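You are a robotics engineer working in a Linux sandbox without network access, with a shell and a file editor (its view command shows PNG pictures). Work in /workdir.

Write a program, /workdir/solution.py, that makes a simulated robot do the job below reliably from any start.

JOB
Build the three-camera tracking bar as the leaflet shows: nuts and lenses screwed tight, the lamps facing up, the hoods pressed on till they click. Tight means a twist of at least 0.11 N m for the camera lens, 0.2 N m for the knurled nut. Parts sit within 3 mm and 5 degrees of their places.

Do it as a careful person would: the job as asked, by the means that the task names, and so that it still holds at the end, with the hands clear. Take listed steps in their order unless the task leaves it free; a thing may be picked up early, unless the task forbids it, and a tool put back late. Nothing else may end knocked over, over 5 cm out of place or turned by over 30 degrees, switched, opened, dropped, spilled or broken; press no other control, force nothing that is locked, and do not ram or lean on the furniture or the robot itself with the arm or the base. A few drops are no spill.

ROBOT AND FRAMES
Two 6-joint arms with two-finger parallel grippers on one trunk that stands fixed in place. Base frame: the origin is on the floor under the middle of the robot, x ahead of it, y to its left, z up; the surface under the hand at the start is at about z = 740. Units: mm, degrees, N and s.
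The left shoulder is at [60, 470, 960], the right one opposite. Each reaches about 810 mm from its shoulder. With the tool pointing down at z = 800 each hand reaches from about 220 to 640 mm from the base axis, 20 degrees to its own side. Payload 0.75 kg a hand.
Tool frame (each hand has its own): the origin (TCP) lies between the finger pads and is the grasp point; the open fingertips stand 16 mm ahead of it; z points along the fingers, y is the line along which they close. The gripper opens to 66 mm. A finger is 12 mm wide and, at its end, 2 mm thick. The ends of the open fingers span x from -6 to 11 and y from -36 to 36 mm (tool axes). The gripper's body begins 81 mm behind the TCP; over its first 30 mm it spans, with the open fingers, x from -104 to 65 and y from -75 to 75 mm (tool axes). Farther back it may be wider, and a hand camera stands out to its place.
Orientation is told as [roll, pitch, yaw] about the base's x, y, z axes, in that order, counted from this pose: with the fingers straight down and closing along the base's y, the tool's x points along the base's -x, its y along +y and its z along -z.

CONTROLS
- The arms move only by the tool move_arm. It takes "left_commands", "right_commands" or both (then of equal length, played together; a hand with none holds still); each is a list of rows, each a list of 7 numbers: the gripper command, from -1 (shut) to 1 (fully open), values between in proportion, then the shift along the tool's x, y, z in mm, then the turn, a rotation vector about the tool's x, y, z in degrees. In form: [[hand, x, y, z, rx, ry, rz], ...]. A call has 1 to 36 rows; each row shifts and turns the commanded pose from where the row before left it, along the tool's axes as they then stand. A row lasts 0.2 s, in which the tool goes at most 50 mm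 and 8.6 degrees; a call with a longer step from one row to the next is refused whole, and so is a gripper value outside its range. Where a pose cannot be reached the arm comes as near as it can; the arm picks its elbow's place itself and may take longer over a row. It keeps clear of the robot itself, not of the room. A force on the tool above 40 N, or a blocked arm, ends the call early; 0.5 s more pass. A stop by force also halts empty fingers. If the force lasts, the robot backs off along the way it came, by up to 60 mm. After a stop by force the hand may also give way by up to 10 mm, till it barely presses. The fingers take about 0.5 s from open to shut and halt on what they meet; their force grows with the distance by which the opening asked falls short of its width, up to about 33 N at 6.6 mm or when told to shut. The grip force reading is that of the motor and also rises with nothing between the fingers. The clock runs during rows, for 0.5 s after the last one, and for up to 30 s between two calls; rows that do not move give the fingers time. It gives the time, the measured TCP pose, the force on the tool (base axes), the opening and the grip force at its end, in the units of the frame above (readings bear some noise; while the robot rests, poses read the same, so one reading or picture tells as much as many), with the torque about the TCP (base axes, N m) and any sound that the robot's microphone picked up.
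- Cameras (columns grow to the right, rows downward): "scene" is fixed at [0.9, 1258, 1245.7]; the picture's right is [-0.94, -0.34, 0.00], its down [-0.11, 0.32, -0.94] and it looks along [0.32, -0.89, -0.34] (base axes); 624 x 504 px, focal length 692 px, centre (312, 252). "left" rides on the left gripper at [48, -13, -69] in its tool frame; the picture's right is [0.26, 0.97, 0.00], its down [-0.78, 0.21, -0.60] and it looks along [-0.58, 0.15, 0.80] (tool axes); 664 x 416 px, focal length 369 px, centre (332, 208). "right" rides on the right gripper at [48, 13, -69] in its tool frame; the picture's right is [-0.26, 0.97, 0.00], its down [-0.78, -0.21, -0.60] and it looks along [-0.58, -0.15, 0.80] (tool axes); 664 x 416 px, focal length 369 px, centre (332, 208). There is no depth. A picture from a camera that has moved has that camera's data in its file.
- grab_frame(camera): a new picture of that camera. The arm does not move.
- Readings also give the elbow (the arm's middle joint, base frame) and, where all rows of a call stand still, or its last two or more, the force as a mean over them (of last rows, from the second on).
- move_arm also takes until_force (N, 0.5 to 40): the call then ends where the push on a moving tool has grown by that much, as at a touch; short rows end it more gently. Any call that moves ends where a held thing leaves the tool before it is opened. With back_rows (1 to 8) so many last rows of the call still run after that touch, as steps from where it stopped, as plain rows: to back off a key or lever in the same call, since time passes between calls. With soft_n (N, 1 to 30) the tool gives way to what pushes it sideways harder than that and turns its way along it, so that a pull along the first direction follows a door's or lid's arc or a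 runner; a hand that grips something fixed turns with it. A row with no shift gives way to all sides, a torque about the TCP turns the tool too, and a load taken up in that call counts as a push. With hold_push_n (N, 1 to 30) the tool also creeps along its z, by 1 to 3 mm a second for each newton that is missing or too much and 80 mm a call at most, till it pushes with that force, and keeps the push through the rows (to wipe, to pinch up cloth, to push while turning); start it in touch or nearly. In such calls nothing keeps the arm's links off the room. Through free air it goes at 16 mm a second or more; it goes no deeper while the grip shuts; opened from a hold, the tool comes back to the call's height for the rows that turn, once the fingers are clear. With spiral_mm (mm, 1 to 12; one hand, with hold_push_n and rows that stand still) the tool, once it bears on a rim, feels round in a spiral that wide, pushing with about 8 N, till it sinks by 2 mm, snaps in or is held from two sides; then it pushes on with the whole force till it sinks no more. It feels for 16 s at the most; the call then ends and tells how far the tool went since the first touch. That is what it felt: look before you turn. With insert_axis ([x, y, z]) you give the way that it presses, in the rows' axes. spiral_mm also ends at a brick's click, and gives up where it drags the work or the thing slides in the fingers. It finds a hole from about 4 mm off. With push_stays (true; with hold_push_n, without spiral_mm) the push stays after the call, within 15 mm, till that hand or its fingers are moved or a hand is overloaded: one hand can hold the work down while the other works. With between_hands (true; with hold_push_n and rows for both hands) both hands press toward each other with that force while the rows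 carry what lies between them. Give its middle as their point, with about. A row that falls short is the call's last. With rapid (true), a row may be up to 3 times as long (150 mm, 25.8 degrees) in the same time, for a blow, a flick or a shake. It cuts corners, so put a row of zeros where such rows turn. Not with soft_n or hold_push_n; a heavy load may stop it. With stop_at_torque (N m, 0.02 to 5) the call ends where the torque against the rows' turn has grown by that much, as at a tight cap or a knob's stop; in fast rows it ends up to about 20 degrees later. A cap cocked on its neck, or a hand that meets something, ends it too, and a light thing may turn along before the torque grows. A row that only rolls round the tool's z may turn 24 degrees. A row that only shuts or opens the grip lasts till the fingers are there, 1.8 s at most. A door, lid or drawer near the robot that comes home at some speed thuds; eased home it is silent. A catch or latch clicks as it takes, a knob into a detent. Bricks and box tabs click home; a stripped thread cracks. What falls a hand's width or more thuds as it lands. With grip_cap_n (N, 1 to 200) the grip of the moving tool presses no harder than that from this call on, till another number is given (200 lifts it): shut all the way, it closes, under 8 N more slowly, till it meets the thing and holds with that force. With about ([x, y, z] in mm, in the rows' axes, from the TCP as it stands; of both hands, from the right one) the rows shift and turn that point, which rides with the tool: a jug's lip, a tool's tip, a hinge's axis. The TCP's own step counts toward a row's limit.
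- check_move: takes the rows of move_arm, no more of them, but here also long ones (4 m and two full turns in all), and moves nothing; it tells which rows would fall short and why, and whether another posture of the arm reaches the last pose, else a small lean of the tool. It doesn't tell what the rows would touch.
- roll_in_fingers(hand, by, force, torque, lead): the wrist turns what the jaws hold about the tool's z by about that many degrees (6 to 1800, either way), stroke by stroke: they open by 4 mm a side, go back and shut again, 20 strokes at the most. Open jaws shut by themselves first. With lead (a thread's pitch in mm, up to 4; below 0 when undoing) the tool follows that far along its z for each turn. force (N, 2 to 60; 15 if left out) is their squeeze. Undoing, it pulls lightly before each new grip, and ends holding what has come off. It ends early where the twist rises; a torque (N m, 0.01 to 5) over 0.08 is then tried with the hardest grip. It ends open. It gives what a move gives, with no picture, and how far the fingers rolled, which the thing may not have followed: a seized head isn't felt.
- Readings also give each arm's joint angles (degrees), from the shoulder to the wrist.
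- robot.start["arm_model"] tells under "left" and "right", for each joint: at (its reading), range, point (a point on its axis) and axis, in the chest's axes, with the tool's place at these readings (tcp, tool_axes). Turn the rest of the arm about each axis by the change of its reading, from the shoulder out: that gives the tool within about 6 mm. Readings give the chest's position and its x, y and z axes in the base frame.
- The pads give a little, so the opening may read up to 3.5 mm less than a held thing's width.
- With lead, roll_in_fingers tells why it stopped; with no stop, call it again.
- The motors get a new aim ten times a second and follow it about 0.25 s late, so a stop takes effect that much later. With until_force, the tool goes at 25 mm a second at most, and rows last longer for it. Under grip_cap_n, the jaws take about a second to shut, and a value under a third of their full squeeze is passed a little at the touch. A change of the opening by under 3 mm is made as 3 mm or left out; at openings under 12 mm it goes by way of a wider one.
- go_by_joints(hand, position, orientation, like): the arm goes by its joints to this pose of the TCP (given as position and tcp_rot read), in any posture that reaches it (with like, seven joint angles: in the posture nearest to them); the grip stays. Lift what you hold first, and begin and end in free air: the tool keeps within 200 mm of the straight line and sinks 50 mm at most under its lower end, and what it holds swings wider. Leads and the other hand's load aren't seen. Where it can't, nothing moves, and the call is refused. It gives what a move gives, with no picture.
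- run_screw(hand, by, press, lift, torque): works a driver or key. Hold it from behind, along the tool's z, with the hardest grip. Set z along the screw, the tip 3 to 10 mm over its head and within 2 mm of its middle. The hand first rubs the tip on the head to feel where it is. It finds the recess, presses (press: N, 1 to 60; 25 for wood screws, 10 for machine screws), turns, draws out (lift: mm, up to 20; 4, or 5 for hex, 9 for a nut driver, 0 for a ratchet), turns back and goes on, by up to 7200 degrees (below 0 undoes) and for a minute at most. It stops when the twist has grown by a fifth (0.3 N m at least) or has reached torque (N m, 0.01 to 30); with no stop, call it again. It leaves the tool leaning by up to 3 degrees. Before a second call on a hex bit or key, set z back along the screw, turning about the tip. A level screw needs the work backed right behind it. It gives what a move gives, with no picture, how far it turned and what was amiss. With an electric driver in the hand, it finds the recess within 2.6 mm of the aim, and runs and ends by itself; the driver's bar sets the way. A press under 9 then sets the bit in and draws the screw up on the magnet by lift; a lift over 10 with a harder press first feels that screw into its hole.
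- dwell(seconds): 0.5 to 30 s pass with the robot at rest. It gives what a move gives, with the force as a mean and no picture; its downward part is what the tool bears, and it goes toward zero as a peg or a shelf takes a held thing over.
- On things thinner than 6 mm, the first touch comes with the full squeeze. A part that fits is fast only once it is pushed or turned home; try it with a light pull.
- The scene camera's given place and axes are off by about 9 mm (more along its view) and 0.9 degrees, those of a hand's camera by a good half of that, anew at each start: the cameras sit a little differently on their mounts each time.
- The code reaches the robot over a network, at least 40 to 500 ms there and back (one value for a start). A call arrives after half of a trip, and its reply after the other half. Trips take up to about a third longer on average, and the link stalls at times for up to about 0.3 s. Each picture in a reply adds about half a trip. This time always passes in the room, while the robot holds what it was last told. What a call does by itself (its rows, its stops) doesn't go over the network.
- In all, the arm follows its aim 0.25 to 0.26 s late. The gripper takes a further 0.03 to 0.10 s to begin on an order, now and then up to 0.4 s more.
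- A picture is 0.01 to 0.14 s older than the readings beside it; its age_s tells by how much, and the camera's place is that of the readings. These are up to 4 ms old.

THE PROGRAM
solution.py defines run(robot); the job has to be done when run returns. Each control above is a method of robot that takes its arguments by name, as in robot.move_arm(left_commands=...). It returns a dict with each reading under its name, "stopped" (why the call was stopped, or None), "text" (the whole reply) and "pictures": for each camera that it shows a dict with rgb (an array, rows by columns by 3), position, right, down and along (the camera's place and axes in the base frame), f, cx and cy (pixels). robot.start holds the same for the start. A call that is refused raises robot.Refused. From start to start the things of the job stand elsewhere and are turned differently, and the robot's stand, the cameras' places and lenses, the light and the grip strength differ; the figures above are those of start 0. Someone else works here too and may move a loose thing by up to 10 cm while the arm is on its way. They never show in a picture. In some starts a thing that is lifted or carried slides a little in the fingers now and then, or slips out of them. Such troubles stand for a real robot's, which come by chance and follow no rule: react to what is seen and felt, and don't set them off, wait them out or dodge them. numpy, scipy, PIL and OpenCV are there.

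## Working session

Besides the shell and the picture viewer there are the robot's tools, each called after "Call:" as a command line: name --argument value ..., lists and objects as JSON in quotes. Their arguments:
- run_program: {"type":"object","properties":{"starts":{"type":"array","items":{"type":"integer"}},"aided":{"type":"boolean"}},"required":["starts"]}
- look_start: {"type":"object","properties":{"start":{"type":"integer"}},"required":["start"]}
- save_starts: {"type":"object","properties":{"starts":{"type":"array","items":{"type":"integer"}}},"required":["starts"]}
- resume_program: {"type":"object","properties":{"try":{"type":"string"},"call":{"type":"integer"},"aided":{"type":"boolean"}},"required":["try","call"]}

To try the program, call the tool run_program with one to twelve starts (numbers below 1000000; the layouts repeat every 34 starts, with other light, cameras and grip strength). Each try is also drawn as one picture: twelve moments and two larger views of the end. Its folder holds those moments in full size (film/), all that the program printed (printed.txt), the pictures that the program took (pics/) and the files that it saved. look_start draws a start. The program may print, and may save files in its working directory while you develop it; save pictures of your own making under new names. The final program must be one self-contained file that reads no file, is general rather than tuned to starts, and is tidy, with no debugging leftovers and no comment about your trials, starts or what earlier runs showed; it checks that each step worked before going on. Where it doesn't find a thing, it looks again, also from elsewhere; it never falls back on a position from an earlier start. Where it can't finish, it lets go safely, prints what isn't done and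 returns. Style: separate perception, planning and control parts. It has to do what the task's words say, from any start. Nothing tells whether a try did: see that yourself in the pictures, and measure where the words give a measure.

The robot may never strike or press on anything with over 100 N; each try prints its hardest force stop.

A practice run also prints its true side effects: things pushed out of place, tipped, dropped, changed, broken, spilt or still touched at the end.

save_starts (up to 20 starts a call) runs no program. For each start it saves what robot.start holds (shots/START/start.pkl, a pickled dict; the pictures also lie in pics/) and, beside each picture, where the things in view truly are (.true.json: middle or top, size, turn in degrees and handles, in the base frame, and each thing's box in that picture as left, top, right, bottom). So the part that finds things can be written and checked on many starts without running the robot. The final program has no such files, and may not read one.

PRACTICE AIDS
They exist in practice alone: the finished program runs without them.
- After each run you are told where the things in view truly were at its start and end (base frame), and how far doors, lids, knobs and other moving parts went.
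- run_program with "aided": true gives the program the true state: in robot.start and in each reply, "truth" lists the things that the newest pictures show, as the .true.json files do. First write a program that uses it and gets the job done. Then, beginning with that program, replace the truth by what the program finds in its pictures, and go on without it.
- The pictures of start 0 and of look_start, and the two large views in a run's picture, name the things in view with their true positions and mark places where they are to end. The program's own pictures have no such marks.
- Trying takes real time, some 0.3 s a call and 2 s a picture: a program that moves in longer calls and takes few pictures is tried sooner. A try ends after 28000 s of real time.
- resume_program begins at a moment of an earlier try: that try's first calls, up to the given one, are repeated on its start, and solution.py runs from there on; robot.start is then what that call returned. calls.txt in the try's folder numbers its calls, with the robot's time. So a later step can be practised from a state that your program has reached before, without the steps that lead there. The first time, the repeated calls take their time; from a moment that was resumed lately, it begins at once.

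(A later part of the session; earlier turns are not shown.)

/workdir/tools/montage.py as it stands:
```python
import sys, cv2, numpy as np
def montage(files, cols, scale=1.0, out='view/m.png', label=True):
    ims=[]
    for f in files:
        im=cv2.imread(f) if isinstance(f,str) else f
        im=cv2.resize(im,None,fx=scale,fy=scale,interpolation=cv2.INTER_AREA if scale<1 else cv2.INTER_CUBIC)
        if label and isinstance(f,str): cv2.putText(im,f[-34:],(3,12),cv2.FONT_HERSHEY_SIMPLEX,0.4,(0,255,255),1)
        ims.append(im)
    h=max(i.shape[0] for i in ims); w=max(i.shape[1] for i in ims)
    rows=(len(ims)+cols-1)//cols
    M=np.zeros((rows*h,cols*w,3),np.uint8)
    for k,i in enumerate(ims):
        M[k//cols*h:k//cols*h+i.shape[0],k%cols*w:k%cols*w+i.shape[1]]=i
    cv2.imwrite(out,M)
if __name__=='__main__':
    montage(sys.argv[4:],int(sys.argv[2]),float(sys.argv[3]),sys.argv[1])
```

```bash
cd /workdir && cat dev/hooks.py dev/lab.py dev/e.py dev/simplan.py tools/build.py src/head.txt
```

```text
# ---- development hooks (not part of the final program) ----
import pickle as _pk, time as _time, traceback as _tb, os as _os
np.set_printoptions(precision=1,suppress=True,linewidth=220)
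class _D: f=None;n=0;t=0;truth=[];pic=0;job=None;reply=None;t0=_time.time()
def say(*a):
    _D.f=_D.f or open('out.txt','w');print(*a,file=_D.f,flush=True)
class _Robot:
    def __init__(s,r): s.r=r;s.start=r.start;s.Refused=r.Refused
    def __getattr__(s,n):
        def f(**k):
            _D.n+=1;r=getattr(s.r,n)(**k);_D.t=r.get('t',_D.t)
            if n=='grab_frame': _D.truth=r.get('truth') or [];_os.makedirs('looks',exist_ok=True);_pk.dump((r['pictures'][k['camera']],_D.truth),open(f'looks/s{_D.n}.pkl','wb'))
            else: _D.reply=r
            h=[l for l in r['text'].split('\n') if l.startswith('heard')]
            if h or r.get('stopped'): say('      !!',_D.n,h,(r.get('stopped') or '')[:160])
            return r
        return f
def _tr(thing):
    k=thing.kind.name.split()[-1];c=[t for t in _D.truth if t['name'].split()[-1]==k]
    if not c or thing.pose is None: return None
    return min(c,key=lambda t:np.linalg.norm(np.array(t['centre'][:2])-thing.middle[:2]))
def _desc(thing):
    if thing.pose is None: return thing.kind.name+' lost'
    t=_tr(thing);s=f"{thing.kind.name.split()[-1]}{'' if thing.fresh else '(stale)'} s{getattr(thing,'support',0):.2f} {thing.middle} y{heading(thing.pose[:3,2 if thing.lying else 0]):.1f} t{thing.tilt:.1f}"
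    return s+(f" |T {t['centre']} y{t['yaw']} t{t['tilt']}" if t else '')
def _snap(pic,tag,things):
    _D.pic+=1;im=(255*(pic.colour[...,::-1]*.72).clip(0,1)**.7).astype('uint8').copy();back=inverse(pic.pose)
    for th in things:
        if th.pose is None: continue
        e=Edges(pic,th.shape,back@th.pose,[(s,back@p) for s,p in _D.job.world.in_front(pic,th)])
        for p in e.pixels: cv2.circle(im,tuple(np.round(p*16).astype(int)),8,(0,255,255) if th.fresh else (255,0,255),-1,cv2.LINE_AA,4)
    cv2.putText(im,f'{_D.n} {tag}',(4,16),0,.55,(255,0,0),2);cv2.imwrite(f'd{_D.n:04d}.jpg',im)
def _wrap(cls,name,before=None,after=None):
    old=getattr(cls,name)
    def new(s,*a,**k):
        if before: before(s,*a,**k)
        r=old(s,*a,**k)
        if after: after(s,r,*a,**k)
        return r
    setattr(cls,name,new)
_notice=World.notice
def _n(w,pic,held=None):
    before=list(w.things);_notice(w,pic,held);_D.last=pic
    for t in before:
        if t not in w.things: say('    - gone',_desc(t))
    for t in w.things:
        if t not in before: say('    + new',_desc(t))
World.notice=_n
_sight=sight
def sight(picture,shape,guess,*a,**k):
    f=_sight(picture,shape,guess,*a,**k);_D.fits.append((f.pose,f.support));return f
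_D.fits=[]
_look=Skills.look
def _l(s,arm,*needed):
    _D.fits=[];_D.last=None;_os.makedirs('looks',exist_ok=True);v,s.planner.views=s.planner.views,[]
    with open(f'looks/{_D.n+1}.pkl','wb') as f: _P(f).dump((_D.job,arm,needed))
    s.planner.views=v
    try: _look(s,arm,*needed)
    finally:
        if _D.last is not None:
            for t in s.world.things:
                t.support=next((v for p,v in _D.fits if p is t.pose),0)
            H=s.holder;shown=list(dict.fromkeys([*needed,*([arm.load] if arm.load else [])]))
            say(f'    look {_D.n} {arm.side[0]}',' ; '.join(map(_desc,shown)))
            b=s.world.bar
            for t in shown:
                if t is not b and b in shown and b.pose is not None:
                    r=inverse(b.pose)@t.pose;T,B=_tr(t),_tr(b);x=''
                    if T and B:
                        d=np.array(T['centre'])-B['centre'];x=f"T {b.pose[:3,:3].T[:2,:2]@d[:2]} {T['foot_top_z'][0]-740}"
                    say('         rel',r[:3,3],f'tilt {angle_between(r[:3,2],Z):.1f} yaw {wrap(heading(r[:3,0]),t.kind.period or 1e-3):.2f}',x,*(['held',H.held[:3,3],f'open {H.opening}'] if H and t is H.load else []))
            _snap(_D.last,_tb.extract_stack()[-2].name,s.world.things)
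Skills.look=_l
def _force(a): return np.array(_D.reply[a.side+'_ft_force'])
_wrap(Skills,'make',lambda s,m:say(f'  MOVE {m.grasp.arm.side} {m.grasp.thing.kind.name} {m.grasp.thing.middle} lean {m.grasp.lean} twist {m.grasp.twist} yaw {heading(m.grasp.planned[:3,1])-90:.0f} ->',('slot',m.slot.x) if m.slot else 'drag' if m.drags else 'down',m.grasp.thing.at(m.tool@m.grasp.held).middle,f'yaw {heading(m.tool[:3,1])-90:.0f}'))
_wrap(Skills,'take',after=lambda s,r,g:say('    taken open',g.arm.opening,'off',step_of(inverse(g.tool())@g.arm.pose)[:3],'F',_force(g.arm)))
_wrap(Skills,'fasten',lambda s,p,slot:say('  FASTEN',p.kind.name,slot.x))
def _h(a):
    b=_D.job.world.bar
    return (inverse(b.pose)@a.pose@(a.held if a.load else np.eye(4)))[:3,3] if b.pose is not None else ''
_wrap(Arm,'press',lambda a,f:setattr(_D,'h',_h(a)),lambda a,r,f:say(f'      press {f}',_D.h,'->',_h(a),'F',_force(a)))
_wrap(Arm,'wiggle',after=lambda a,r,g,f,rad,l:say(f'      wiggle {rad} ->',_h(a),'F',_force(a)))
def _sk(a,*x): _D.tr=[_h(a)]
_wrap(Arm,'sink',_sk,lambda a,r,g,st,f:(say(f'      sink {r}',*_D.tr,'F',_force(a)),setattr(_D,'tr',None)))
_D.tr=None
_wrap(Arm,'ease_to',after=lambda a,*x:_D.tr is not None and _D.tr.append(_h(a)))
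_J=open('joints.txt','w')
def _send(a,r,steps,aim,**k):
    st=[f.name for f in _tb.extract_stack() if f.name not in('new','_send','send','play','follow','run','_run','build','<module>','_l')][-3:]
    _J.write(f"{_D.n} {a.side[0]} {'.'.join(st):32s} n{len(steps)} q {np.array2string(np.degrees(a.joints),precision=2)} lead {np.array2string(np.degrees(aim-a.joints),precision=2)} p {a.pose[:3,3]} F {_force(a)} o {a.opening}\n");_J.flush()
_wrap(Arm,'send',after=_send)
_wrap(Arm,'settle',lambda a,*x,**k:setattr(_D,'n0',_D.n),lambda a,r,g,*x,**k:say(f'      settle {_D.n-_D.n0} calls',a.pose[:3,3]-g[:3,3]))
def _r(a,r,angle,*x,**k):
    if angle<0: say(f'      stroke {np.degrees(a.joints[5]):.0f} stop {r} twist {a.twist:.2f}',_h(a),'F',_force(a),a.opening)
    elif angle<STROKE: _D.tw.append(round(float(a.twist),2))
_wrap(Arm,'roll_to',after=_r)
_wrap(Skills,'tighten',lambda *a:setattr(_D,'tw',[]),lambda s,r,a,slot:say('      tighten',r,_D.tw[:8],'net',[round(x-y,2) for x,y in zip(_D.tw[8:],_D.tw)]))
_SHARED={k.name:k for k in (CHASSIS,COVER,*SMALL_KINDS)};_SHARED.update({k.name+'.s':k.shape for k in list(_SHARED.values())})
class _P(_pk.Pickler):
    def persistent_id(s,o):
        if isinstance(o,_Robot): return 'robot'
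        if isinstance(o,type) and globals().get(o.__name__) is o and o.__module__==Job.__module__: return 'class '+o.__name__
        return next((k for k,v in _SHARED.items() if v is o),None) if isinstance(o,(Kind,Shape)) else None
def _adv(job,slots):
    say(f'== call {_D.n} t {_D.t:.0f} real {_time.time()-_D.t0:.0f} step {slots[0].kind.name} x{len(slots)} missing',[k.name for k in job.world.missing()])
    _os.makedirs('state',exist_ok=True)
    with open(f'state/{_D.n}.pkl','wb') as f: _P(f).dump(job)
    if _D.n>GUARD[2] or _time.time()-_D.t0>GUARD[3] or _os.path.exists('/workdir/STOP') or slots[0].kind.name==GUARD[4]: raise _Abort
_wrap(Job,'advance',_adv)
class _Abort(BaseException): pass
_D.sb=0;_D.row=0
def _rec(j):
    say('  SETBACK',_tb.format_exc().strip().split('\n')[-1][:200]);_D.sb+=1;_D.row+=1
    if _D.sb>=GUARD[0] or _D.row>=GUARD[1]: raise _Abort
_wrap(Job,'recover',_rec)
_wrap(Job,'record',lambda *a:setattr(_D,'row',0))
def _cal(j,r):
    for a in j.rig.arms: say('cal',a.side,len(a.calibration.finger_fits),[(f.count,round(f.support,2),p) for _,f,p in a.calibration.sightings],np.degrees(a.calibration.offsets),a.calibration.values[6:9])
_wrap(Job,'calibrate',after=_cal)
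_run=run
def run(robot):
    robot=_Robot(robot)
    try:
        if RESUME:
            class U(_pk.Unpickler):
                def persistent_load(s,k): return robot if k=='robot' else globals()[k[6:]] if k.startswith('class ') else _SHARED[k]
            job=U(open(f'/workdir/runs/{RESUME[0]}/state/{RESUME[1]}.pkl','rb')).load();_D.job=job;_D.n=int(RESUME[1])
            for a,b in zip(sum(job.steps,[]),sum(leaflet(),[])): a.__dict__.update(b.__dict__)
            Job.__init__=lambda s,r:setattr(s,'__dict__',job.__dict__);Job.calibrate=lambda s:None
        else: _wrap(Job,'__init__',after=lambda j,r,x:setattr(_D,'job',j))
        _run(robot)
    except _Abort: say('ABORT');print('dev abort')
    except BaseException:
        say(_tb.format_exc());raise
    finally: say(f'END calls {_D.n} t {_D.t:.0f} real {_time.time()-_D.t0:.0f}')
"offline access to saved job states"
import sys,pickle,json,glob,os,time;sys.path.insert(0,'/workdir/src')
from j_job import *
import j_job
from PIL import Image
np.set_printoptions(precision=1,suppress=True,linewidth=220)
SH={k.name:k for k in (CHASSIS,COVER,*SMALL_KINDS)};SH.update({k.name+'.s':k.shape for k in list(SH.values())})
class U(pickle.Unpickler):
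    def persistent_load(s,k): return None if k=='robot' else getattr(j_job,k[6:]) if k.startswith('class ') else SH[k]
def state(run,n,d='state'): return U(open(f'/workdir/runs/{run}/{d}/{n}.pkl','rb')).load()
def shot(path):
    s=json.load(open(path+'.json'));s['rgb']=np.array(Image.open(path+'.png').convert('RGB'));return s
def picture(arm,s):
    arm.joints=arm.chain.nearest(camera_pose(s)@inverse(arm.calibration.given_mount),arm.posture(camera_pose(s)@inverse(arm.calibration.given_mount)))
    return Picture(s,arm.pose@arm.calibration.mount,finger_hulls(arm.pose,arm.opening))
def overlay(s,pic,items,name,k=2,crop=None):
    im=cv2.resize(s['rgb'][...,::-1],None,fx=k,fy=k,interpolation=cv2.INTER_CUBIC);back=inverse(pic.pose)
    for shape,pose,hid in items:
        e=Edges(pic,shape,back@pose,[(a,back@b) for a,b in hid])
        if not len(e.pixels): continue
        o,c=e.match(3)
        for p,ok in zip(e.pixels,(abs(o)<1.3)&(c>.3)): cv2.circle(im,tuple(np.round(((p+.5)*k-.5)*16).astype(int)),20,(0,255,255) if ok else (255,0,255),-1,cv2.LINE_AA,4)
    if crop: im=im[crop[1]*k:crop[3]*k,crop[0]*k:crop[2]*k]
    cv2.imwrite(name,im)
def looked(run,n):
    "job, arm, needed, shot, picture of a logged look (state from just before it)"
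    job,arm,needed=state(run,n,'looks');s,truth=pickle.load(open(f'/workdir/runs/{run}/looks/s{n}.pkl','rb'))
    class R:
        def grab_frame(_,camera): return {'pictures':{camera:s}}
    job.rig.robot=R();job.truth=truth
    return job,arm,needed,s
import re
def sub(f,a,b,n=1):
    p='/workdir/src/'+f;s=open(p).read();assert s.count(a)>=1,(f,a[:60]);assert n!=1 or s.count(a)==1,(f,a[:60],s.count(a));open(p,'w').write(s.replace(a,b))
def cut(f,start,end,new):
    p='/workdir/src/'+f;s=open(p).read();i=s.index(start);j=s.index(end,i) if end else len(s);open(p,'w').write(s[:i]+new+s[j:])
"offline: run the job's planning on the true layouts with ideal skills"
import os,sys;sys.path.insert(0,"/workdir/dev");os.chdir("/workdir")
from dv import *
from j_job import *
from layouts import things
KINDS={'chassis':CHASSIS,'cover':COVER,'camera':CAMERA,'nut':NUT,'lens':LENS,'ring':RING,'hood':HOOD}
class FakeRobot:
    def __init__(s,n): s.start=pickle.load(open(f'shots/{n}/start.pkl','rb'))
class Fake:
    def __init__(s,job): s.j=job;s.w=job.world;s.log=[];s.grasp=None;s.holder=None
    def make(s,m):
        s.grasp=g=m.grasp
        if m.drags: s.drag(g,m.tool@g.held)
        elif m.slot: s.insert(g.arm,m.slot,m.tool[:3,:3])
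        else: s.put_down(g.arm,m.tool)
    def tag(s,g): return f'{g.thing.kind.name[-4:]}{g.arm.side[0].upper()}{g.lean}'+(f't{g.twist}' if g.twist else '')
    def insert(s,arm,slot,R):
        g=s.grasp;g.thing.pose=slot.tool(s.w.bar,g.held,R,slot.landing)@g.held;s.log.append('I:'+s.tag(g))
    def put_down(s,arm,tool):
        g=s.grasp;p=g.thing;a=p.middle;ly=p.lying;p.pose=tool@g.held;p.pose=p.kind.resting(p.middle,heading(p.pose[:3,2]),90) if p.lying else p.kind.resting(p.middle,heading(p.levelled()[:3,0]),180*(p.tilt>90))
        s.log.append(('R:' if ly and not p.lying else 'S:')+s.tag(g)+f'({a[0]:.0f},{a[1]:.0f}>{p.middle[0]:.0f},{p.middle[1]:.0f})')
    def drag(s,g,end): g.thing.pose=end;s.log.append('D:'+s.tag(g)+f'>{end[0,3]:.0f},{end[1,3]:.0f}')
    def fasten(s,part,slot):
        a=s.j.planner.server(slot);o=slot.pose(s.w.bar,slot.grip+35)[:3,3];assert a.chain.stretch(frame(hand_axes(0),o))<592
def make(n):
    job=Job(FakeRobot(n));job.skills=Fake(job);w=job.world
    for t in things(n):
        k=KINDS.get(t['name'].split()[-1])
        if k is CHASSIS: w.bar.pose=truepose(t)
        elif k: w.add(Thing(k,truepose(t)),None)
    job.views_left=0;job.search=lambda:setattr(job,'views_left',0)
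    return job
if __name__=='__main__':
    for n in map(int,sys.argv[1:]):
        job=make(n);t0=time.time();res='ok'
        import signal
        def alarm(*a): raise KeyboardInterrupt('time')
        signal.signal(signal.SIGALRM,alarm);signal.alarm(25)
        try: job.build()
        except (Stuck,KeyboardInterrupt,TypeError) as e: res='STUCK '+str(e)
        signal.alarm(0);L=job.skills.log
        if res!='ok': print('   left',[(p.kind.name[-4:],*p.middle[:2].round().tolist(),round(heading(p.pose[:3,2 if p.lying else 0]))) for p in job.world.parts],'nx',job.world.nearest_x)
        print(n,res,len(L),f'{time.time()-t0:.0f}s',[k.name for k in job.world.missing()],' '.join(L[:30]) if os.environ.get('V') or res!='ok' else ''.join(l[0] for l in L),flush=True)
"python tools/build.py [dev [RUN CALL]] -> solution.py"
import glob,os,re,sys
HEAD=open('/workdir/src/head.txt').read()
parts=[]
for f in sorted(glob.glob('/workdir/src/[a-z]_*.py')):
    lines=[l for l in open(f).read().split('\n') if not re.match(r'(from \S+ import|import) ',l)]
    parts.append('\n'.join(lines).strip('\n'))
text=HEAD+'\n\n'+'\n\n\n'.join(parts)+'\n'
if len(sys.argv)>1:
    text+='\n\nRESUME=%r\nGUARD=%s\n'%(sys.argv[2:] or None,os.environ.get('G',"(9,4,2200,4500,'')"))+open('/workdir/dev/hooks.py').read()
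open('/workdir/solution.py','w').write(text);compile(text,'solution.py','exec');print(text.count('\n'),'lines')
"""Builds the three-camera tracking bar.

Perception fits edge models of the parts to the hand cameras' pictures and keeps a model of the table.
Planning chooses grasps, places and routes in that model. Control moves the soft arms, corrects them by
sight, and checks each step. The job looks at the model anew before every move, so a part that was moved,
or has slipped, is found again and dealt with like any other.
"""
import copy
import itertools

import cv2
import numpy as np
from scipy import ndimage, optimize
from scipy.spatial.transform import Rotation
```

```bash
cd /workdir && cp -r src backup/c7 && for s in 0 2 7 14; do echo "#### $s"; grep -n "SETBACK\|^== \|MOVE\|FASTEN\|gone" runs/030_start$s/out.txt | cut -c1-190; done
```

```text
#### 0
15:== call 22 t 44 real 59 step camera x3 missing ['hood', 'lamp ring', 'lens']
19:== call 24 t 56 real 68 step camera x3 missing ['lamp ring', 'lens']
22:== call 27 t 62 real 75 step camera x3 missing ['lamp ring']
24:== call 30 t 68 real 81 step camera x3 missing ['lamp ring']
27:== call 32 t 71 real 84 step camera x3 missing []
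28:  MOVE left camera [404.2 372.9 758.3] lean 20 twist 0 yaw -39 -> ('slot', -160.0) [422.  -51.5 769.9] yaw -91
44:== call 61 t 120 real 140 step camera x3 missing []
45:== call 61 t 120 real 140 step camera x2 missing []
46:  MOVE left camera [610.8 402.6 759.2] lean 0 twist 0 yaw 65 -> ('slot', 160.0) [427.9 269.1 767.8] yaw -1
62:== call 84 t 160 real 182 step camera x2 missing []
63:== call 84 t 160 real 182 step camera x1 missing []
64:  MOVE left camera [639.4 163.1 759. ] lean 30 twist 0 yaw -39 -> down [596.8 460.  758.5] yaw 0
71:== call 100 t 189 real 210 step camera x1 missing []
72:  MOVE left camera [598.9 458.8 756.3] lean 0 twist 0 yaw -1 -> ('slot', 0.0) [424.3 107.3 769.7] yaw -1
97:== call 129 t 241 real 277 step camera x1 missing []
98:== call 129 t 241 real 277 step cover x1 missing []
99:  MOVE left cover [543.1 121.  754.8] lean 20 twist 0 yaw -93 -> ('slot', 0) [423.8 107.6 767.9] yaw -91
116:== call 155 t 286 real 336 step cover x1 missing []
117:== call 155 t 286 real 336 step nut x2 missing []
118:  MOVE left nut [341.2 328.3 748.1] lean 0 twist 0 yaw -29 -> ('slot', -80.0) [423.5  27.5 799.1] yaw -0
125:    - gone chassis lost
127:  SETBACK <run_path>.Setback: the chassis is not seen where it should be
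128:== call 167 t 314 real 367 step nut x2 missing ['chassis']
130:== call 170 t 322 real 377 step nut x2 missing ['chassis']
133:== call 172 t 326 real 381 step nut x2 missing []
137:== call 181 t 344 real 401 step nut x2 missing []
138:  MOVE left nut [339.  329.9 748.6] lean 0 twist 0 yaw -29 -> ('slot', -80.0) [423.4  28.7 798.1] yaw 0
145:    - gone chassis lost
147:  SETBACK <run_path>.Setback: the chassis is not seen where it should be
148:== call 192 t 364 real 424 step nut x2 missing ['chassis']
151:== call 195 t 372 real 435 step nut x2 missing []
155:== call 204 t 391 real 463 step nut x2 missing []
156:  MOVE left nut [336.3 332.2 748.9] lean 0 twist 0 yaw -29 -> ('slot', -80.0) [423.4  28.9 798. ] yaw 0
160:    - gone chassis lost
162:  SETBACK <run_path>.Setback: the chassis is not seen where it should be
#### 2
14:== call 22 t 43 real 60 step camera x3 missing ['hood', 'lamp ring', 'lens', 'camera']
16:== call 25 t 59 real 72 step camera x3 missing ['hood', 'lamp ring', 'lens', 'camera']
20:== call 28 t 66 real 78 step camera x3 missing ['lamp ring', 'lens', 'camera']
24:== call 31 t 72 real 85 step camera x3 missing ['lamp ring']
26:== call 33 t 76 real 90 step camera x3 missing ['lamp ring']
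28:== call 36 t 82 real 97 step camera x3 missing ['lamp ring']
31:== call 38 t 87 real 102 step camera x3 missing []
32:  MOVE left chassis [452.6 -53.  747.3] lean 0 twist 0.0 yaw -5 -> drag [437.  -40.  747.3] yaw 0
37:== call 51 t 113 real 129 step camera x3 missing []
38:  MOVE left camera [280.3 220.6 759.1] lean 0 twist 0 yaw -89 -> down [280.3   0.  758.5] yaw -60
45:== call 65 t 141 real 158 step camera x3 missing []
46:  MOVE right camera [282.7   2.8 759.8] lean 0 twist 0 yaw 30 -> ('slot', -160.0) [ 438.6 -204.1  768.2] yaw -0
62:== call 88 t 184 real 201 step camera x3 missing []
63:== call 88 t 184 real 201 step camera x2 missing []
64:  MOVE left camera [458.2 282.3 759.1] lean 0 twist 0 yaw -48 -> down [325.3  -0.  758.5] yaw -60
71:== call 103 t 213 real 234 step camera x2 missing []
72:  MOVE right camera [324.8   4.  760. ] lean 0 twist 0 yaw 30 -> ('slot', 0.0) [439.8 -44.1 769.4] yaw -0
88:== call 129 t 258 real 282 step camera x2 missing []
89:== call 129 t 258 real 282 step camera x1 missing []
90:  MOVE left camera [669.7 205.4 758.6] lean 40 twist 0 yaw 3 -> down [580.3 320.  758.5] yaw 0
97:== call 146 t 293 real 318 step camera x1 missing []
98:  MOVE left camera [575.  318.7 757.7] lean 0 twist 0 yaw 1 -> ('slot', 160.0) [440.  115.6 769.5] yaw -0
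114:== call 173 t 338 real 365 step camera x1 missing []
115:== call 173 t 338 real 365 step cover x1 missing []
116:  MOVE right cover [554.5 -47.9 754.7] lean 0 twist 0.0 yaw -0 -> drag [527.7 -60.  754.7] yaw -0
121:== call 183 t 359 real 383 step cover x1 missing []
122:  MOVE right cover [533.8 -57.9 757.6] lean 20 twist 0 yaw 89 -> ('slot', 0) [437.8 -44.8 768.1] yaw 89
132:  SETBACK <run_path>.Setback: the cover is not seen where it should be
133:== call 197 t 388 real 413 step cover x1 missing []
137:== call 206 t 406 real 434 step cover x1 missing []
138:  MOVE right cover [511.1 -57.1 757. ] lean 20 twist 0 yaw 89 -> ('slot', 0) [434.4 -43.1 767.9] yaw 88
155:== call 231 t 445 real 493 step cover x1 missing []
156:== call 231 t 445 real 493 step nut x2 missing []
157:  MOVE right nut [311.3  94.1 748.6] lean 20 twist 0 yaw 61 -> ('slot', -80.0) [ 429.8 -124.7  798. ] yaw -0
173:== call 256 t 489 real 544 step nut x2 missing []
174:  FASTEN nut -80.0
177:  SETBACK <run_path>.Setback: the nut does not rest in its place
178:== call 258 t 493 real 548 step nut x2 missing []
179:  MOVE right nut [ 428.6 -126.3  801.6] lean 20 twist 0 yaw 45 -> ('slot', 80.0) [435.2  33.9 797.8] yaw 45
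195:== call 286 t 535 real 599 step nut x2 missing []
196:  MOVE right nut [434.6  32.1 800.1] lean 20 twist 0 yaw 60 -> ('slot', -80.0) [ 428.  -123.4  797.8] yaw -0
200:    - gone chassis lost
202:  SETBACK <run_path>.Setback: the chassis is not seen where it should be
203:== call 294 t 552 real 618 step nut x2 missing ['chassis']
206:== call 297 t 560 real 630 step nut x2 missing []
210:== call 306 t 580 real 651 step nut x2 missing []
211:  MOVE right nut [354.6  31.5 748.5] lean 10 twist 0 yaw 60 -> ('slot', -80.0) [ 430.3 -127.   796.8] yaw -0
227:== call 329 t 618 real 690 step nut x2 missing []
228:  MOVE right nut [ 426.4 -126.2  801.1] lean 20 twist 0 yaw 46 -> ('slot', 80.0) [435.4  33.6 797.9] yaw 45
294:== call 428 t 778 real 899 step nut x2 missing []
295:  MOVE right nut [428.8  29.  799.6] lean 20 twist 0 yaw 60 -> ('slot', -80.0) [ 423.8 -127.4  797.6] yaw -0
299:    - gone chassis lost
301:  SETBACK <run_path>.Setback: the chassis is not seen where it should be
#### 7
14:== call 22 t 44 real 65 step camera x3 missing ['hood', 'lamp ring', 'lens', 'camera', 'nut']
16:== call 25 t 59 real 76 step camera x3 missing ['hood', 'lamp ring', 'lens', 'camera', 'nut']
19:== call 28 t 65 real 83 step camera x3 missing ['lamp ring', 'lens', 'camera', 'nut']
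21:== call 30 t 69 real 87 step camera x3 missing ['lamp ring', 'lens', 'camera', 'nut']
24:== call 33 t 76 real 95 step camera x3 missing ['lamp ring', 'camera', 'nut']
27:== call 36 t 82 real 100 step camera x3 missing ['camera', 'nut']
29:== call 39 t 88 real 106 step camera x3 missing ['camera', 'nut']
33:== call 41 t 93 real 111 step camera x3 missing []
34:  MOVE right chassis [445.3   1.2 747.9] lean 0 twist 0.0 yaw 1 -> drag [437.  -40.  747.9] yaw -0
39:== call 51 t 114 real 136 step camera x3 missing []
40:  MOVE left camera [348.2 169.9 758.7] lean 20 twist 0 yaw -21 -> down [ 307.3 -100.   758.5] yaw -60
46:    - gone ring(stale) s0.00 [ 373.6 -281.4  744.4] y9.3 t0.1 |T [375.0, -279.0, 745.0] y67.0 t0
49:== call 67 t 148 real 169 step camera x3 missing []
50:  MOVE right chassis [436.9 -25.8 744.9] lean 0 twist 0.0 yaw 0 -> drag [437.  -40.  744.9] yaw -0
55:== call 77 t 171 real 191 step camera x3 missing []
56:  MOVE right camera [306.  -97.5 757.4] lean 0 twist 0 yaw 30 -> ('slot', -160.0) [ 434.5 -186.8  770.5] yaw 0
74:== call 104 t 216 real 243 step camera x3 missing []
75:== call 104 t 216 real 243 step camera x2 missing []
76:  MOVE left camera [429.6 285.9 758.6] lean 20 twist 0 yaw -7 -> ('slot', 0.0) [432.7 -26.8 770.6] yaw 0
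77:    - gone camera(stale) s0.00 [429.6 285.9 758.6] y-7.2 t0.0 |T [493.0, 358.0, 758.0] y99.0 t0
79:  SETBACK <run_path>.Setback: the camera is not seen where it should be
80:== call 107 t 223 real 251 step camera x2 missing ['camera']
83:== call 109 t 227 real 256 step camera x2 missing []
84:  MOVE left camera [378.  373.6 757.8] lean 20 twist 0 yaw -98 -> ('slot', 0.0) [432.7 -26.8 770.6] yaw 0
100:== call 130 t 266 real 304 step camera x2 missing []
101:== call 130 t 266 real 304 step camera x1 missing []
102:  MOVE left camera [493.7 357.5 761.5] lean 0 twist 0 yaw 8 -> ('slot', 160.0) [432.5 134.2 768.5] yaw 0
121:== call 162 t 318 real 365 step camera x1 missing []
122:== call 162 t 318 real 365 step cover x1 missing []
123:  MOVE left cover [580.2 -21.3 755.7] lean 10 twist 0.0 yaw 10 -> drag [543.1 -60.  755.7] yaw -0
128:== call 171 t 336 real 383 step cover x1 missing []
129:  MOVE right cover [553.  -57.  757.9] lean 0 twist 0.0 yaw 1 -> drag [543.1 -60.  757.9] yaw -0
134:== call 181 t 357 real 402 step cover x1 missing []
135:  MOVE right cover [546.  -58.9 757.6] lean 30 twist 0 yaw 90 -> ('slot', 0) [433.2 -27.  769.1] yaw -270
152:== call 206 t 401 real 453 step cover x1 missing []
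153:== call 206 t 401 real 453 step nut x2 missing []
154:  MOVE left nut [295.2 -13.  746.2] lean 0 twist 0 yaw -60 -> ('slot', 80.0) [430.4  53.1 798.3] yaw -0
158:    - gone chassis lost
160:  SETBACK <run_path>.Setback: the chassis is not seen where it should be
161:== call 218 t 427 real 481 step nut x2 missing ['chassis']
163:== call 221 t 435 real 496 step nut x2 missing ['chassis']
166:== call 223 t 438 real 502 step nut x2 missing []
170:== call 232 t 458 real 532 step nut x2 missing []
171:  MOVE left nut [296.5 -13.9 747. ] lean 0 twist 0 yaw -58 -> ('slot', 80.0) [432.8  50.5 796.8] yaw 0
175:    - gone chassis lost
177:  SETBACK <run_path>.Setback: the chassis is not seen where it should be
178:== call 239 t 474 real 550 step nut x2 missing ['chassis']
181:== call 242 t 482 real 560 step nut x2 missing []
185:== call 251 t 501 real 583 step nut x2 missing []
186:  MOVE left nut [295.9 -12.5 748.2] lean 0 twist 0 yaw -58 -> ('slot', 80.0) [432.9  51.7 796.6] yaw 0
190:    - gone chassis lost
192:  SETBACK <run_path>.Setback: the chassis is not seen where it should be
#### 14
16:== call 22 t 50 real 65 step camera x3 missing ['hood', 'lamp ring', 'lens']
19:== call 25 t 66 real 79 step camera x3 missing ['hood', 'lamp ring']
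23:== call 28 t 72 real 86 step camera x3 missing []
24:  MOVE right camera [476.5 -13.7 758.9] lean 20 twist 0 yaw 11 -> down [ 362.  -300.   758.5] yaw 0
31:== call 43 t 107 real 125 step camera x3 missing []
32:  MOVE left camera [457.9 208.4 758.8] lean 0 twist 0 yaw -73 -> down [392.  320.  758.5] yaw -20
39:== call 57 t 140 real 158 step camera x3 missing []
40:  MOVE left nut [437.8  88.7 750.6] lean 0 twist 0 yaw -45 -> down [572. 320. 748.] yaw -20
47:== call 73 t 174 real 191 step camera x3 missing []
48:  MOVE right hood [ 429.3 -148.3  758.3] lean 0 twist 0 yaw 47 -> down [ 617.  -460.   757.2] yaw 0
55:== call 89 t 213 real 229 step camera x3 missing []
56:  MOVE right camera [397.6 -61.1 759. ] lean 0 twist 0 yaw 35 -> down [ 482.  -340.   758.5] yaw 20
63:== call 103 t 244 real 261 step camera x3 missing []
64:  MOVE left lens [384.7 177.  757. ] lean -30 twist 0 yaw -166 -> down [422.  400.  759.5] yaw -60
70:    - gone chassis lost
72:== call 118 t 286 real 302 step camera x3 missing ['chassis']
74:== call 121 t 297 real 312 step camera x3 missing ['chassis']
77:== call 123 t 302 real 318 step camera x3 missing []
78:  MOVE left nut [376.8 113.6 754.1] lean 0 twist 0 yaw -43 -> down [497. 400. 748.] yaw 0
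85:== call 139 t 341 real 356 step camera x3 missing []
86:  MOVE right chassis [555.7 -31.6 746.5] lean 10 twist 0.0 yaw 3 -> drag [437.   40.  746.5] yaw 0
91:== call 153 t 373 real 386 step camera x3 missing []
92:  MOVE left chassis [477.3  18.9 747.9] lean 0 twist 0.0 yaw -8 -> drag [437.   40.  747.9] yaw 0
97:== call 165 t 401 real 407 step camera x3 missing []
98:  MOVE left camera [395.8 316.9 761.8] lean 0 twist 0 yaw -18 -> ('slot', 160.0) [437.  195.1 771. ] yaw 1
99:    - gone camera(stale) s0.00 [395.8 316.9 761.8] y72.2 t0.2 |T [361.0, 264.0, 758.0] y158.0 t0
101:  SETBACK <run_path>.Setback: the camera is not seen where it should be
102:== call 167 t 404 real 411 step camera x3 missing ['camera']
105:== call 169 t 409 real 415 step camera x3 missing []
106:  MOVE left camera [357.2 263.4 758.3] lean 0 twist 0 yaw -22 -> ('slot', 160.0) [437.  195.1 771. ] yaw 1
124:== call 194 t 457 real 462 step camera x3 missing []
125:== call 194 t 457 real 462 step camera x2 missing []
126:  MOVE right camera [ 358.8 -301.   758. ] lean 20 twist 0 yaw -0 -> ('slot', 0.0) [439.8  35.6 771.5] yaw -269
142:== call 216 t 503 real 519 step camera x2 missing []
143:== call 216 t 503 real 519 step camera x1 missing []
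144:  MOVE right camera [ 480.2 -338.9  758.3] lean 0 twist 0 yaw 20 -> ('slot', -160.0) [ 443.5 -122.7  770.5] yaw 1
160:== call 239 t 549 real 572 step camera x1 missing []
161:== call 239 t 549 real 572 step cover x1 missing []
162:  MOVE right cover [679.8 -92.4 755.7] lean 30 twist 0.0 yaw -0 -> drag [529.2  60.  755.7] yaw -0
167:== call 251 t 577 real 602 step cover x1 missing []
168:  MOVE left cover [540.7  54.1 755.9] lean 30 twist 0 yaw -91 -> ('slot', 0) [439.2  36.3 768.8] yaw -89
178:  SETBACK <run_path>.Setback: the cover is not seen where it should be
179:== call 267 t 616 real 642 step cover x1 missing []
183:== call 276 t 636 real 665 step cover x1 missing []
184:  MOVE left cover [535.9  53.7 758.7] lean 30 twist 0 yaw -92 -> ('slot', 0) [438.2  35.2 769.2] yaw -89
194:  SETBACK <run_path>.Setback: the cover is not seen where it should be
195:== call 293 t 672 real 702 step cover x1 missing []
199:== call 302 t 692 real 722 step cover x1 missing []
200:  MOVE left cover [531.7  52.4 758.7] lean 30 twist 0 yaw -92 -> ('slot', 0) [437.   34.7 769.2] yaw -89
217:== call 327 t 740 real 777 step cover x1 missing []
218:== call 327 t 740 real 777 step nut x2 missing []
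219:  MOVE left nut [573.3 316.8 750.8] lean 20 twist 0 yaw -21 -> ('slot', -80.0) [435.8 -44.  798.8] yaw -45
291:  SETBACK <run_path>.Setback: the nut does not go in
292:== call 514 t 1101 real 1377 step nut x2 missing []
296:== call 522 t 1118 real 1400 step nut x2 missing []
297:  MOVE left nut [572.7 314.5 750.8] lean 20 twist 0 yaw -21 -> ('slot', -80.0) [433.4 -42.3 797.2] yaw -45
320:== call 563 t 1191 real 1513 step nut x2 missing []
321:  MOVE right nut [432.6 -41.7 799.8] lean 10 twist 0 yaw 45 -> ('slot', -80.0) [433.2 -42.7 797. ] yaw 0
335:    - gone ring(stale) s0.00 [ 558.7 -310.1  744.4] y3.4 t0.1 |T [557.0, -311.0, 745.0] y-99.0 t0
339:== call 590 t 1246 real 1599 step nut x2 missing []
340:  MOVE right nut [431.7 -43.1 802.1] lean 10 twist 0 yaw 46 -> ('slot', -80.0) [432.8 -42.8 798.9] yaw -0
347:    - gone chassis lost
349:  SETBACK <run_path>.Setback: the chassis is not seen where it should be
350:== call 600 t 1269 real 1632 step nut x2 missing ['chassis']
353:== call 603 t 1279 real 1648 step nut x2 missing []
357:== call 612 t 1301 real 1678 step nut x2 missing []
358:  MOVE right nut [510.5 -62.7 749.9] lean 20 twist 0 yaw 16 -> ('slot', -80.0) [432.3 -44.2 797.6] yaw 0
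362:    - gone ring(stale) s0.00 [ 556.5 -306.5  744.6] y-5.9 t0.1 |T [557.0, -311.0, 745.0] y-99.0 t0
376:== call 637 t 1347 real 1743 step nut x2 missing []
377:  FASTEN nut -80.0
380:  SETBACK <run_path>.Setback: the nut does not rest in its place
```

```bash
cd /workdir && sed -n 99,162p runs/030_start0/out.txt | cut -c1-260; sed -n 122,133p runs/030_start2/out.txt | cut -c1-260;  sed -n 168,194p runs/030_start14/out.txt | cut -c1-260
```

```text
  MOVE left cover [543.1 121.  754.8] lean 20 twist 0 yaw -93 -> ('slot', 0) [423.8 107.6 767.9] yaw -91
    look 131 l cover s0.94 [544.  122.9 755.9] y87.0 t0.2 |T [542.0, 121.0, 758.0] y87.0 t0
      settle 2 calls [-0.5 -0.4  1.9]
    taken open 57.6 off [-1.1 -0.6 -1.7] F [10.7 -5.   0.6]
    look 137 r chassis s0.96 [424.8 107.8 747.7] y89.3 t0.1 |T [423.0, 108.0, 770.0] y-91.0 t0
    look 139 r chassis s0.92 [424.9 108.  747.4] y89.2 t0.1 |T [423.0, 108.0, 770.0] y-91.0 t0 ; cover s0.84 [422.6 107.5 818.2] y89.0 t1.0 |T [421.0, 107.0, 820.0] y89.0 t1
         rel [-0.3  2.7 61.8] tilt 0.9 yaw -0.17 T [-1.  2.] 60.0 held [10.1  0.7 30.8] open 57.6
      settle 3 calls [-0.3  0.1  1.4]
    look 143 r chassis s1.00 [424.4 108.1 748.8] y89.1 t0.1 |T [423.0, 108.0, 770.0] y-91.0 t0 ; cover s0.80 [424.3 108.  794.8] y89.2 t0.1 |T [423.0, 108.0, 797.0] y89.0 t0
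         rel [-0.1  0.1 37. ] tilt 0.0 yaw 0.05 T [0. 0.] 39.0 held [10.   0.3 30.8] open 57.6
      sink True [-0.1  0.1 37. ] [ 0.1  1.2 33.8] [ 0.1  1.5 29.9] [-0.3 -0.6 27.9] [ 0.3 -0.3 24.4] F [-1.5  0.8 -1.3]
      sink True [ 0.3 -0.3 24.4] [ 0.9  0.6 14.5] [ 0.8  0.5 12. ] F [-4.2  2.4  2. ]
      press 4 [ 0.8  0.5 12. ] -> [0.5 0.2 9.5] F [ 1.  -1.1  0.7]
    look 151 r chassis s0.92 [424.8 107.6 747.5] y89.2 t0.1 |T [423.0, 108.0, 770.0] y-91.0 t0 ; cover s0.93 [424.  108.7 767.2] y88.8 t0.8 |T [423.0, 109.0, 770.0] y89.0 t0
         rel [ 1.   1.  10.6] tilt 0.8 yaw -0.38 T [1. 0.] 11.0 held [10.1 -0.1 30.9] open 57.6
    look 155 r chassis s0.91 [424.8 107.5 747.6] y89.2 t0.1 |T [423.0, 108.0, 770.0] y-91.0 t0 ; cover s0.93 [424.1 108.5 766.7] y89.1 t0.2 |T [423.0, 109.0, 769.0] y89.0 t0
         rel [ 1.   0.7 10.1] tilt 0.2 yaw -0.12 T [1. 0.] 11.0
== call 155 t 286 real 336 step cover x1 missing []
== call 155 t 286 real 336 step nut x2 missing []
  MOVE left nut [341.2 328.3 748.1] lean 0 twist 0 yaw -29 -> ('slot', -80.0) [423.5  27.5 799.1] yaw -0
    look 158 l nut s0.83 [341.3 329.3 749. ] y0.7 t0.1 |T [341.0, 329.0, 748.0] y-160.0 t0
      settle 0 calls [-0.5  1.1  0.3]
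    taken open 25.5 off [1.1 0.9 0.1] F [ 1.2 -1.7  6.7]
    look 162 l chassis s0.69 [423.2 109.  746.9] y89.2 t0.4 |T [423.0, 108.0, 770.0] y-91.0 t0 ; nut s0.98 [418.8  31.4 816.9] y29.3 t1.5 |T [420.0, 31.0, 816.0] y-132.0 t1
         rel [-77.6   3.1  69.5] tilt 1.8 yaw 0.00 T [-77.   2.] 67.0 held [ 2.5 -0.2 21. ] open 25.5
      settle 3 calls [ 0.6 -0.8  1.2]
    - gone chassis lost
    look 166 l chassis lost ; nut s0.97 [422.3  28.5 815.7] y29.7 t0.6 |T [423.0, 28.0, 815.0] y-132.0 t1
  SETBACK <run_path>.Setback: the chassis is not seen where it should be
== call 167 t 314 real 367 step nut x2 missing ['chassis']
    look 170 r 
== call 170 t 322 real 377 step nut x2 missing ['chassis']
    + new chassis s0.69 [424.3 108.9 747.1] y89.1 t0.2 |T [423.0, 108.0, 770.0] y-91.0 t0
    look 172 r 
== call 172 t 326 real 381 step nut x2 missing []
    look 175 l nut s0.72 [336.3 329.2 770.9] y-0.5 t1.0 |T [336.0, 329.0, 771.0] y-162.0 t1
      press 3 [219.5  88.5   0.4] -> [219.5  88.4   0.3] F [ 5.1 -1.2  9.5]
    look 181 l nut s0.88 [339.  329.9 748.6] y0.7 t0.0 |T [339.0, 329.0, 748.0] y-161.0 t0
== call 181 t 344 real 401 step nut x2 missing []
  MOVE left nut [339.  329.9 748.6] lean 0 twist 0 yaw -29 -> ('slot', -80.0) [423.4  28.7 798.1] yaw 0
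    look 183 l nut s0.83 [338.6 330.1 749.3] y0.7 t0.0 |T [339.0, 329.0, 748.0] y-161.0 t0
      settle 0 calls [ 0.5 -0.4  0.4]
    taken open 25.5 off [-0.2 -0.1  0.1] F [-1.6 -0.1  4.2]
    look 187 l chassis s0.66 [423.1 108.8 747. ] y89.1 t0.3 |T [423.0, 108.0, 770.0] y-91.0 t0 ; nut s0.98 [419.2  28.7 818.8] y29.4 t1.2 |T [420.0, 29.0, 817.0] y-132.0 t1
         rel [-80.3   2.5  71.1] tilt 1.5 yaw 0.00 T [-79.    1.7] 69.0 held [ 3.6 -0.2 21.2] open 25.5
      settle 3 calls [ 0.3  0.2 -1.2]
    - gone chassis lost
    look 191 l chassis lost ; nut s0.96 [421.7  29.6 814. ] y30.3 t0.2 |T [422.0, 29.0, 813.0] y-131.0 t1
  SETBACK <run_path>.Setback: the chassis is not seen where it should be
== call 192 t 364 real 424 step nut x2 missing ['chassis']
    + new chassis s0.66 [423.3 108.6 748.1] y89.4 t0.2 |T [423.0, 108.0, 770.0] y-91.0 t0
    look 195 r 
== call 195 t 372 real 435 step nut x2 missing []
    look 198 l nut s0.72 [337.4 334.3 775.3] y1.2 t0.5 |T [337.0, 334.0, 775.0] y-161.0 t0
      press 3 [222.4  89.6  -0.9] -> [222.1  89.   -1. ] F [ 4.3 -2.9 10.8]
    look 204 l nut s0.88 [336.3 332.2 748.9] y0.8 t0.0 |T [336.0, 332.0, 748.0] y-161.0 t0
== call 204 t 391 real 463 step nut x2 missing []
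  MOVE left nut [336.3 332.2 748.9] lean 0 twist 0 yaw -29 -> ('slot', -80.0) [423.4  28.9 798. ] yaw 0
    look 206 l nut s0.88 [335.8 332.  749.7] y0.8 t0.0 |T [336.0, 332.0, 748.0] y-161.0 t0
      settle 1 calls [-0.2 -0.2  0.2]
    taken open 25.2 off [0.6 0.4 0.3] F [1.7 0.1 3.1]
    - gone chassis lost
    look 211 l chassis lost ; nut s0.96 [423.8  30.6 816.3] y29.7 t1.2 |T [425.0, 31.0, 815.0] y-132.0 t1
  SETBACK <run_path>.Setback: the chassis is not seen where it should be
  MOVE right cover [533.8 -57.9 757.6] lean 20 twist 0 yaw 89 -> ('slot', 0) [437.8 -44.8 768.1] yaw 89
    look 185 r cover s0.94 [534.8 -58.8 757. ] y88.9 t0.1 |T [534.0, -61.0, 758.0] y-91.0 t0
      settle 1 calls [ 0.4  0.6 -0.1]
    taken open 57.8 off [-0.5 -0.4  0.3] F [-5.  -4.1  3. ]
    look 190 l chassis s0.93 [439.2 -43.5 745.9] y89.6 t0.2 |T [439.0, -47.0, 770.0] y-91.0 t0
    look 192 l chassis s0.90 [433.5 -43.8 746.2] y88.1 t0.2 |T [433.0, -48.0, 770.0] y-92.0 t0 ; cover s0.70 [431.9 -43.  811.6] y90.2 t0.8 |T [431.0, -47.0, 815.0] y-90.0 t1
         rel [ 0.8  2.  56.4] tilt 0.8 yaw 2.18 T [0.9 2. ] 55.0 held [11.   0.7 30.3] open 57.8
      settle 3 calls [ 0.5 -0.3 -2.3]
    look 196 l chassis s1.00 [432.9 -43.8 747.9] y88.0 t0.1 |T [433.0, -48.0, 770.0] y-92.0 t0 ; cover(stale) s0.00 [434.1 -44.2 789.8] y87.7 t0.3 |T [433.0, -47.0, 793.0] y-92.0 t0
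         rel [-0.2 -1.2 32.9] tilt 0.2 yaw -0.34 T [1. 0.] 34.0 held [11.   0.7 30.3] open 57.8
  SETBACK <run_path>.Setback: the cover is not seen where it should be
== call 197 t 388 real 413 step cover x1 missing []
  MOVE left cover [540.7  54.1 755.9] lean 30 twist 0 yaw -91 -> ('slot', 0) [439.2  36.3 768.8] yaw -89
    look 254 l cover s0.96 [538.5  55.5 758.5] y89.0 t0.4 |T [539.0, 52.0, 758.0] y-91.0 t0
      settle 2 calls [-0.3 -0.7 -1.4]
    taken open 57.7 off [-0.2  0.9  1.9] F [-1.7  1.9  2.5]
    look 260 r chassis s0.92 [439.9  36.1 747.2] y91.0 t0.1 |T [440.0, 33.0, 770.0] y-89.0 t0
    look 262 r chassis s0.90 [439.7  36.5 747.1] y91.0 t0.1 |T [440.0, 33.0, 770.0] y-89.0 t0 ; cover s0.75 [435.   36.4 815.5] y90.4 t0.9 |T [435.0, 33.0, 818.0] y-90.0 t1
         rel [ 0.   5.  59.4] tilt 0.8 yaw -0.59 T [0.1 5. ] 59.0 held [14.9 -2.4 27.2] open 57.7
      settle 3 calls [-0.3 -0.5  0.1]
    look 266 r chassis s0.98 [439.1  36.5 748.9] y90.9 t0.2 |T [440.0, 33.0, 770.0] y-89.0 t0 ; cover(stale) s0.00 [439.5  36.  793.2] y90.8 t0.1 |T [439.0, 32.0, 796.0] y-89.0 t1
         rel [-0.5 -0.4 35.3] tilt 0.2 yaw -0.09 T [-1.  1.] 37.0 held [14.9 -2.4 27.2] open 57.7
  SETBACK <run_path>.Setback: the cover is not seen where it should be
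== call 267 t 616 real 642 step cover x1 missing []
    look 270 l cover s0.90 [544.4  54.8 788.1] y89.1 t1.9 |T [545.0, 50.0, 788.0] y-91.0 t2
      press 3 [ 19.4 -96.9  -1.8] -> [ 18.  -98.3  -1.9] F [ 2.1 -1.1  6.7]
    look 276 l cover s0.97 [535.9  53.7 758.7] y88.4 t0.4 |T [536.0, 49.0, 758.0] y-92.0 t0
== call 276 t 636 real 665 step cover x1 missing []
  MOVE left cover [535.9  53.7 758.7] lean 30 twist 0 yaw -92 -> ('slot', 0) [438.2  35.2 769.2] yaw -89
    look 278 l cover s0.98 [536.1  53.5 758.6] y88.5 t0.3 |T [536.0, 49.0, 758.0] y-92.0 t0
      settle 2 calls [0.5 0.7 0.3]
    taken open 57.7 off [ 0.3  0.9 -1. ] F [-11.7   6.2   2.9]
    look 284 r chassis s0.93 [439.6  36.3 747.2] y91.0 t0.1 |T [440.0, 33.0, 770.0] y-89.0 t0
    look 286 r chassis s0.90 [438.2  36.2 747.2] y90.5 t0.1 |T [438.0, 33.0, 770.0] y-90.0 t0 ; cover s0.74 [432.8  38.2 813.9] y90.6 t1.0 |T [432.0, 35.0, 816.0] y-89.0 t1
         rel [ 2.2  5.7 57.7] tilt 0.9 yaw 0.07 T [2.1 6. ] 56.0 held [15.  -1.8 29.6] open 57.7
      settle 5 calls [ 0.1 -0.4 -0.5]
    look 292 r chassis s1.00 [437.4  36.  748.7] y90.5 t0.2 |T [438.0, 33.0, 770.0] y-90.0 t0 ; cover(stale) s0.00 [438.4  35.9 792.7] y90.7 t0.4 |T [437.0, 33.0, 795.0] y-89.0 t1
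         rel [-0.1 -1.1 35. ] tilt 0.5 yaw 0.22 T [0. 1.] 35.0 held [15.  -1.8 29.6] open 57.7
  SETBACK <run_path>.Setback: the cover is not seen where it should be
```

```bash
cd /workdir && python tools/montage.py view/m.png 2 1.3 runs/030_start0/d0166.jpg runs/030_start0/d0162.jpg runs/030_start2/d0196.jpg runs/030_start14/d0266.jpg
```

```text
(no output)
```

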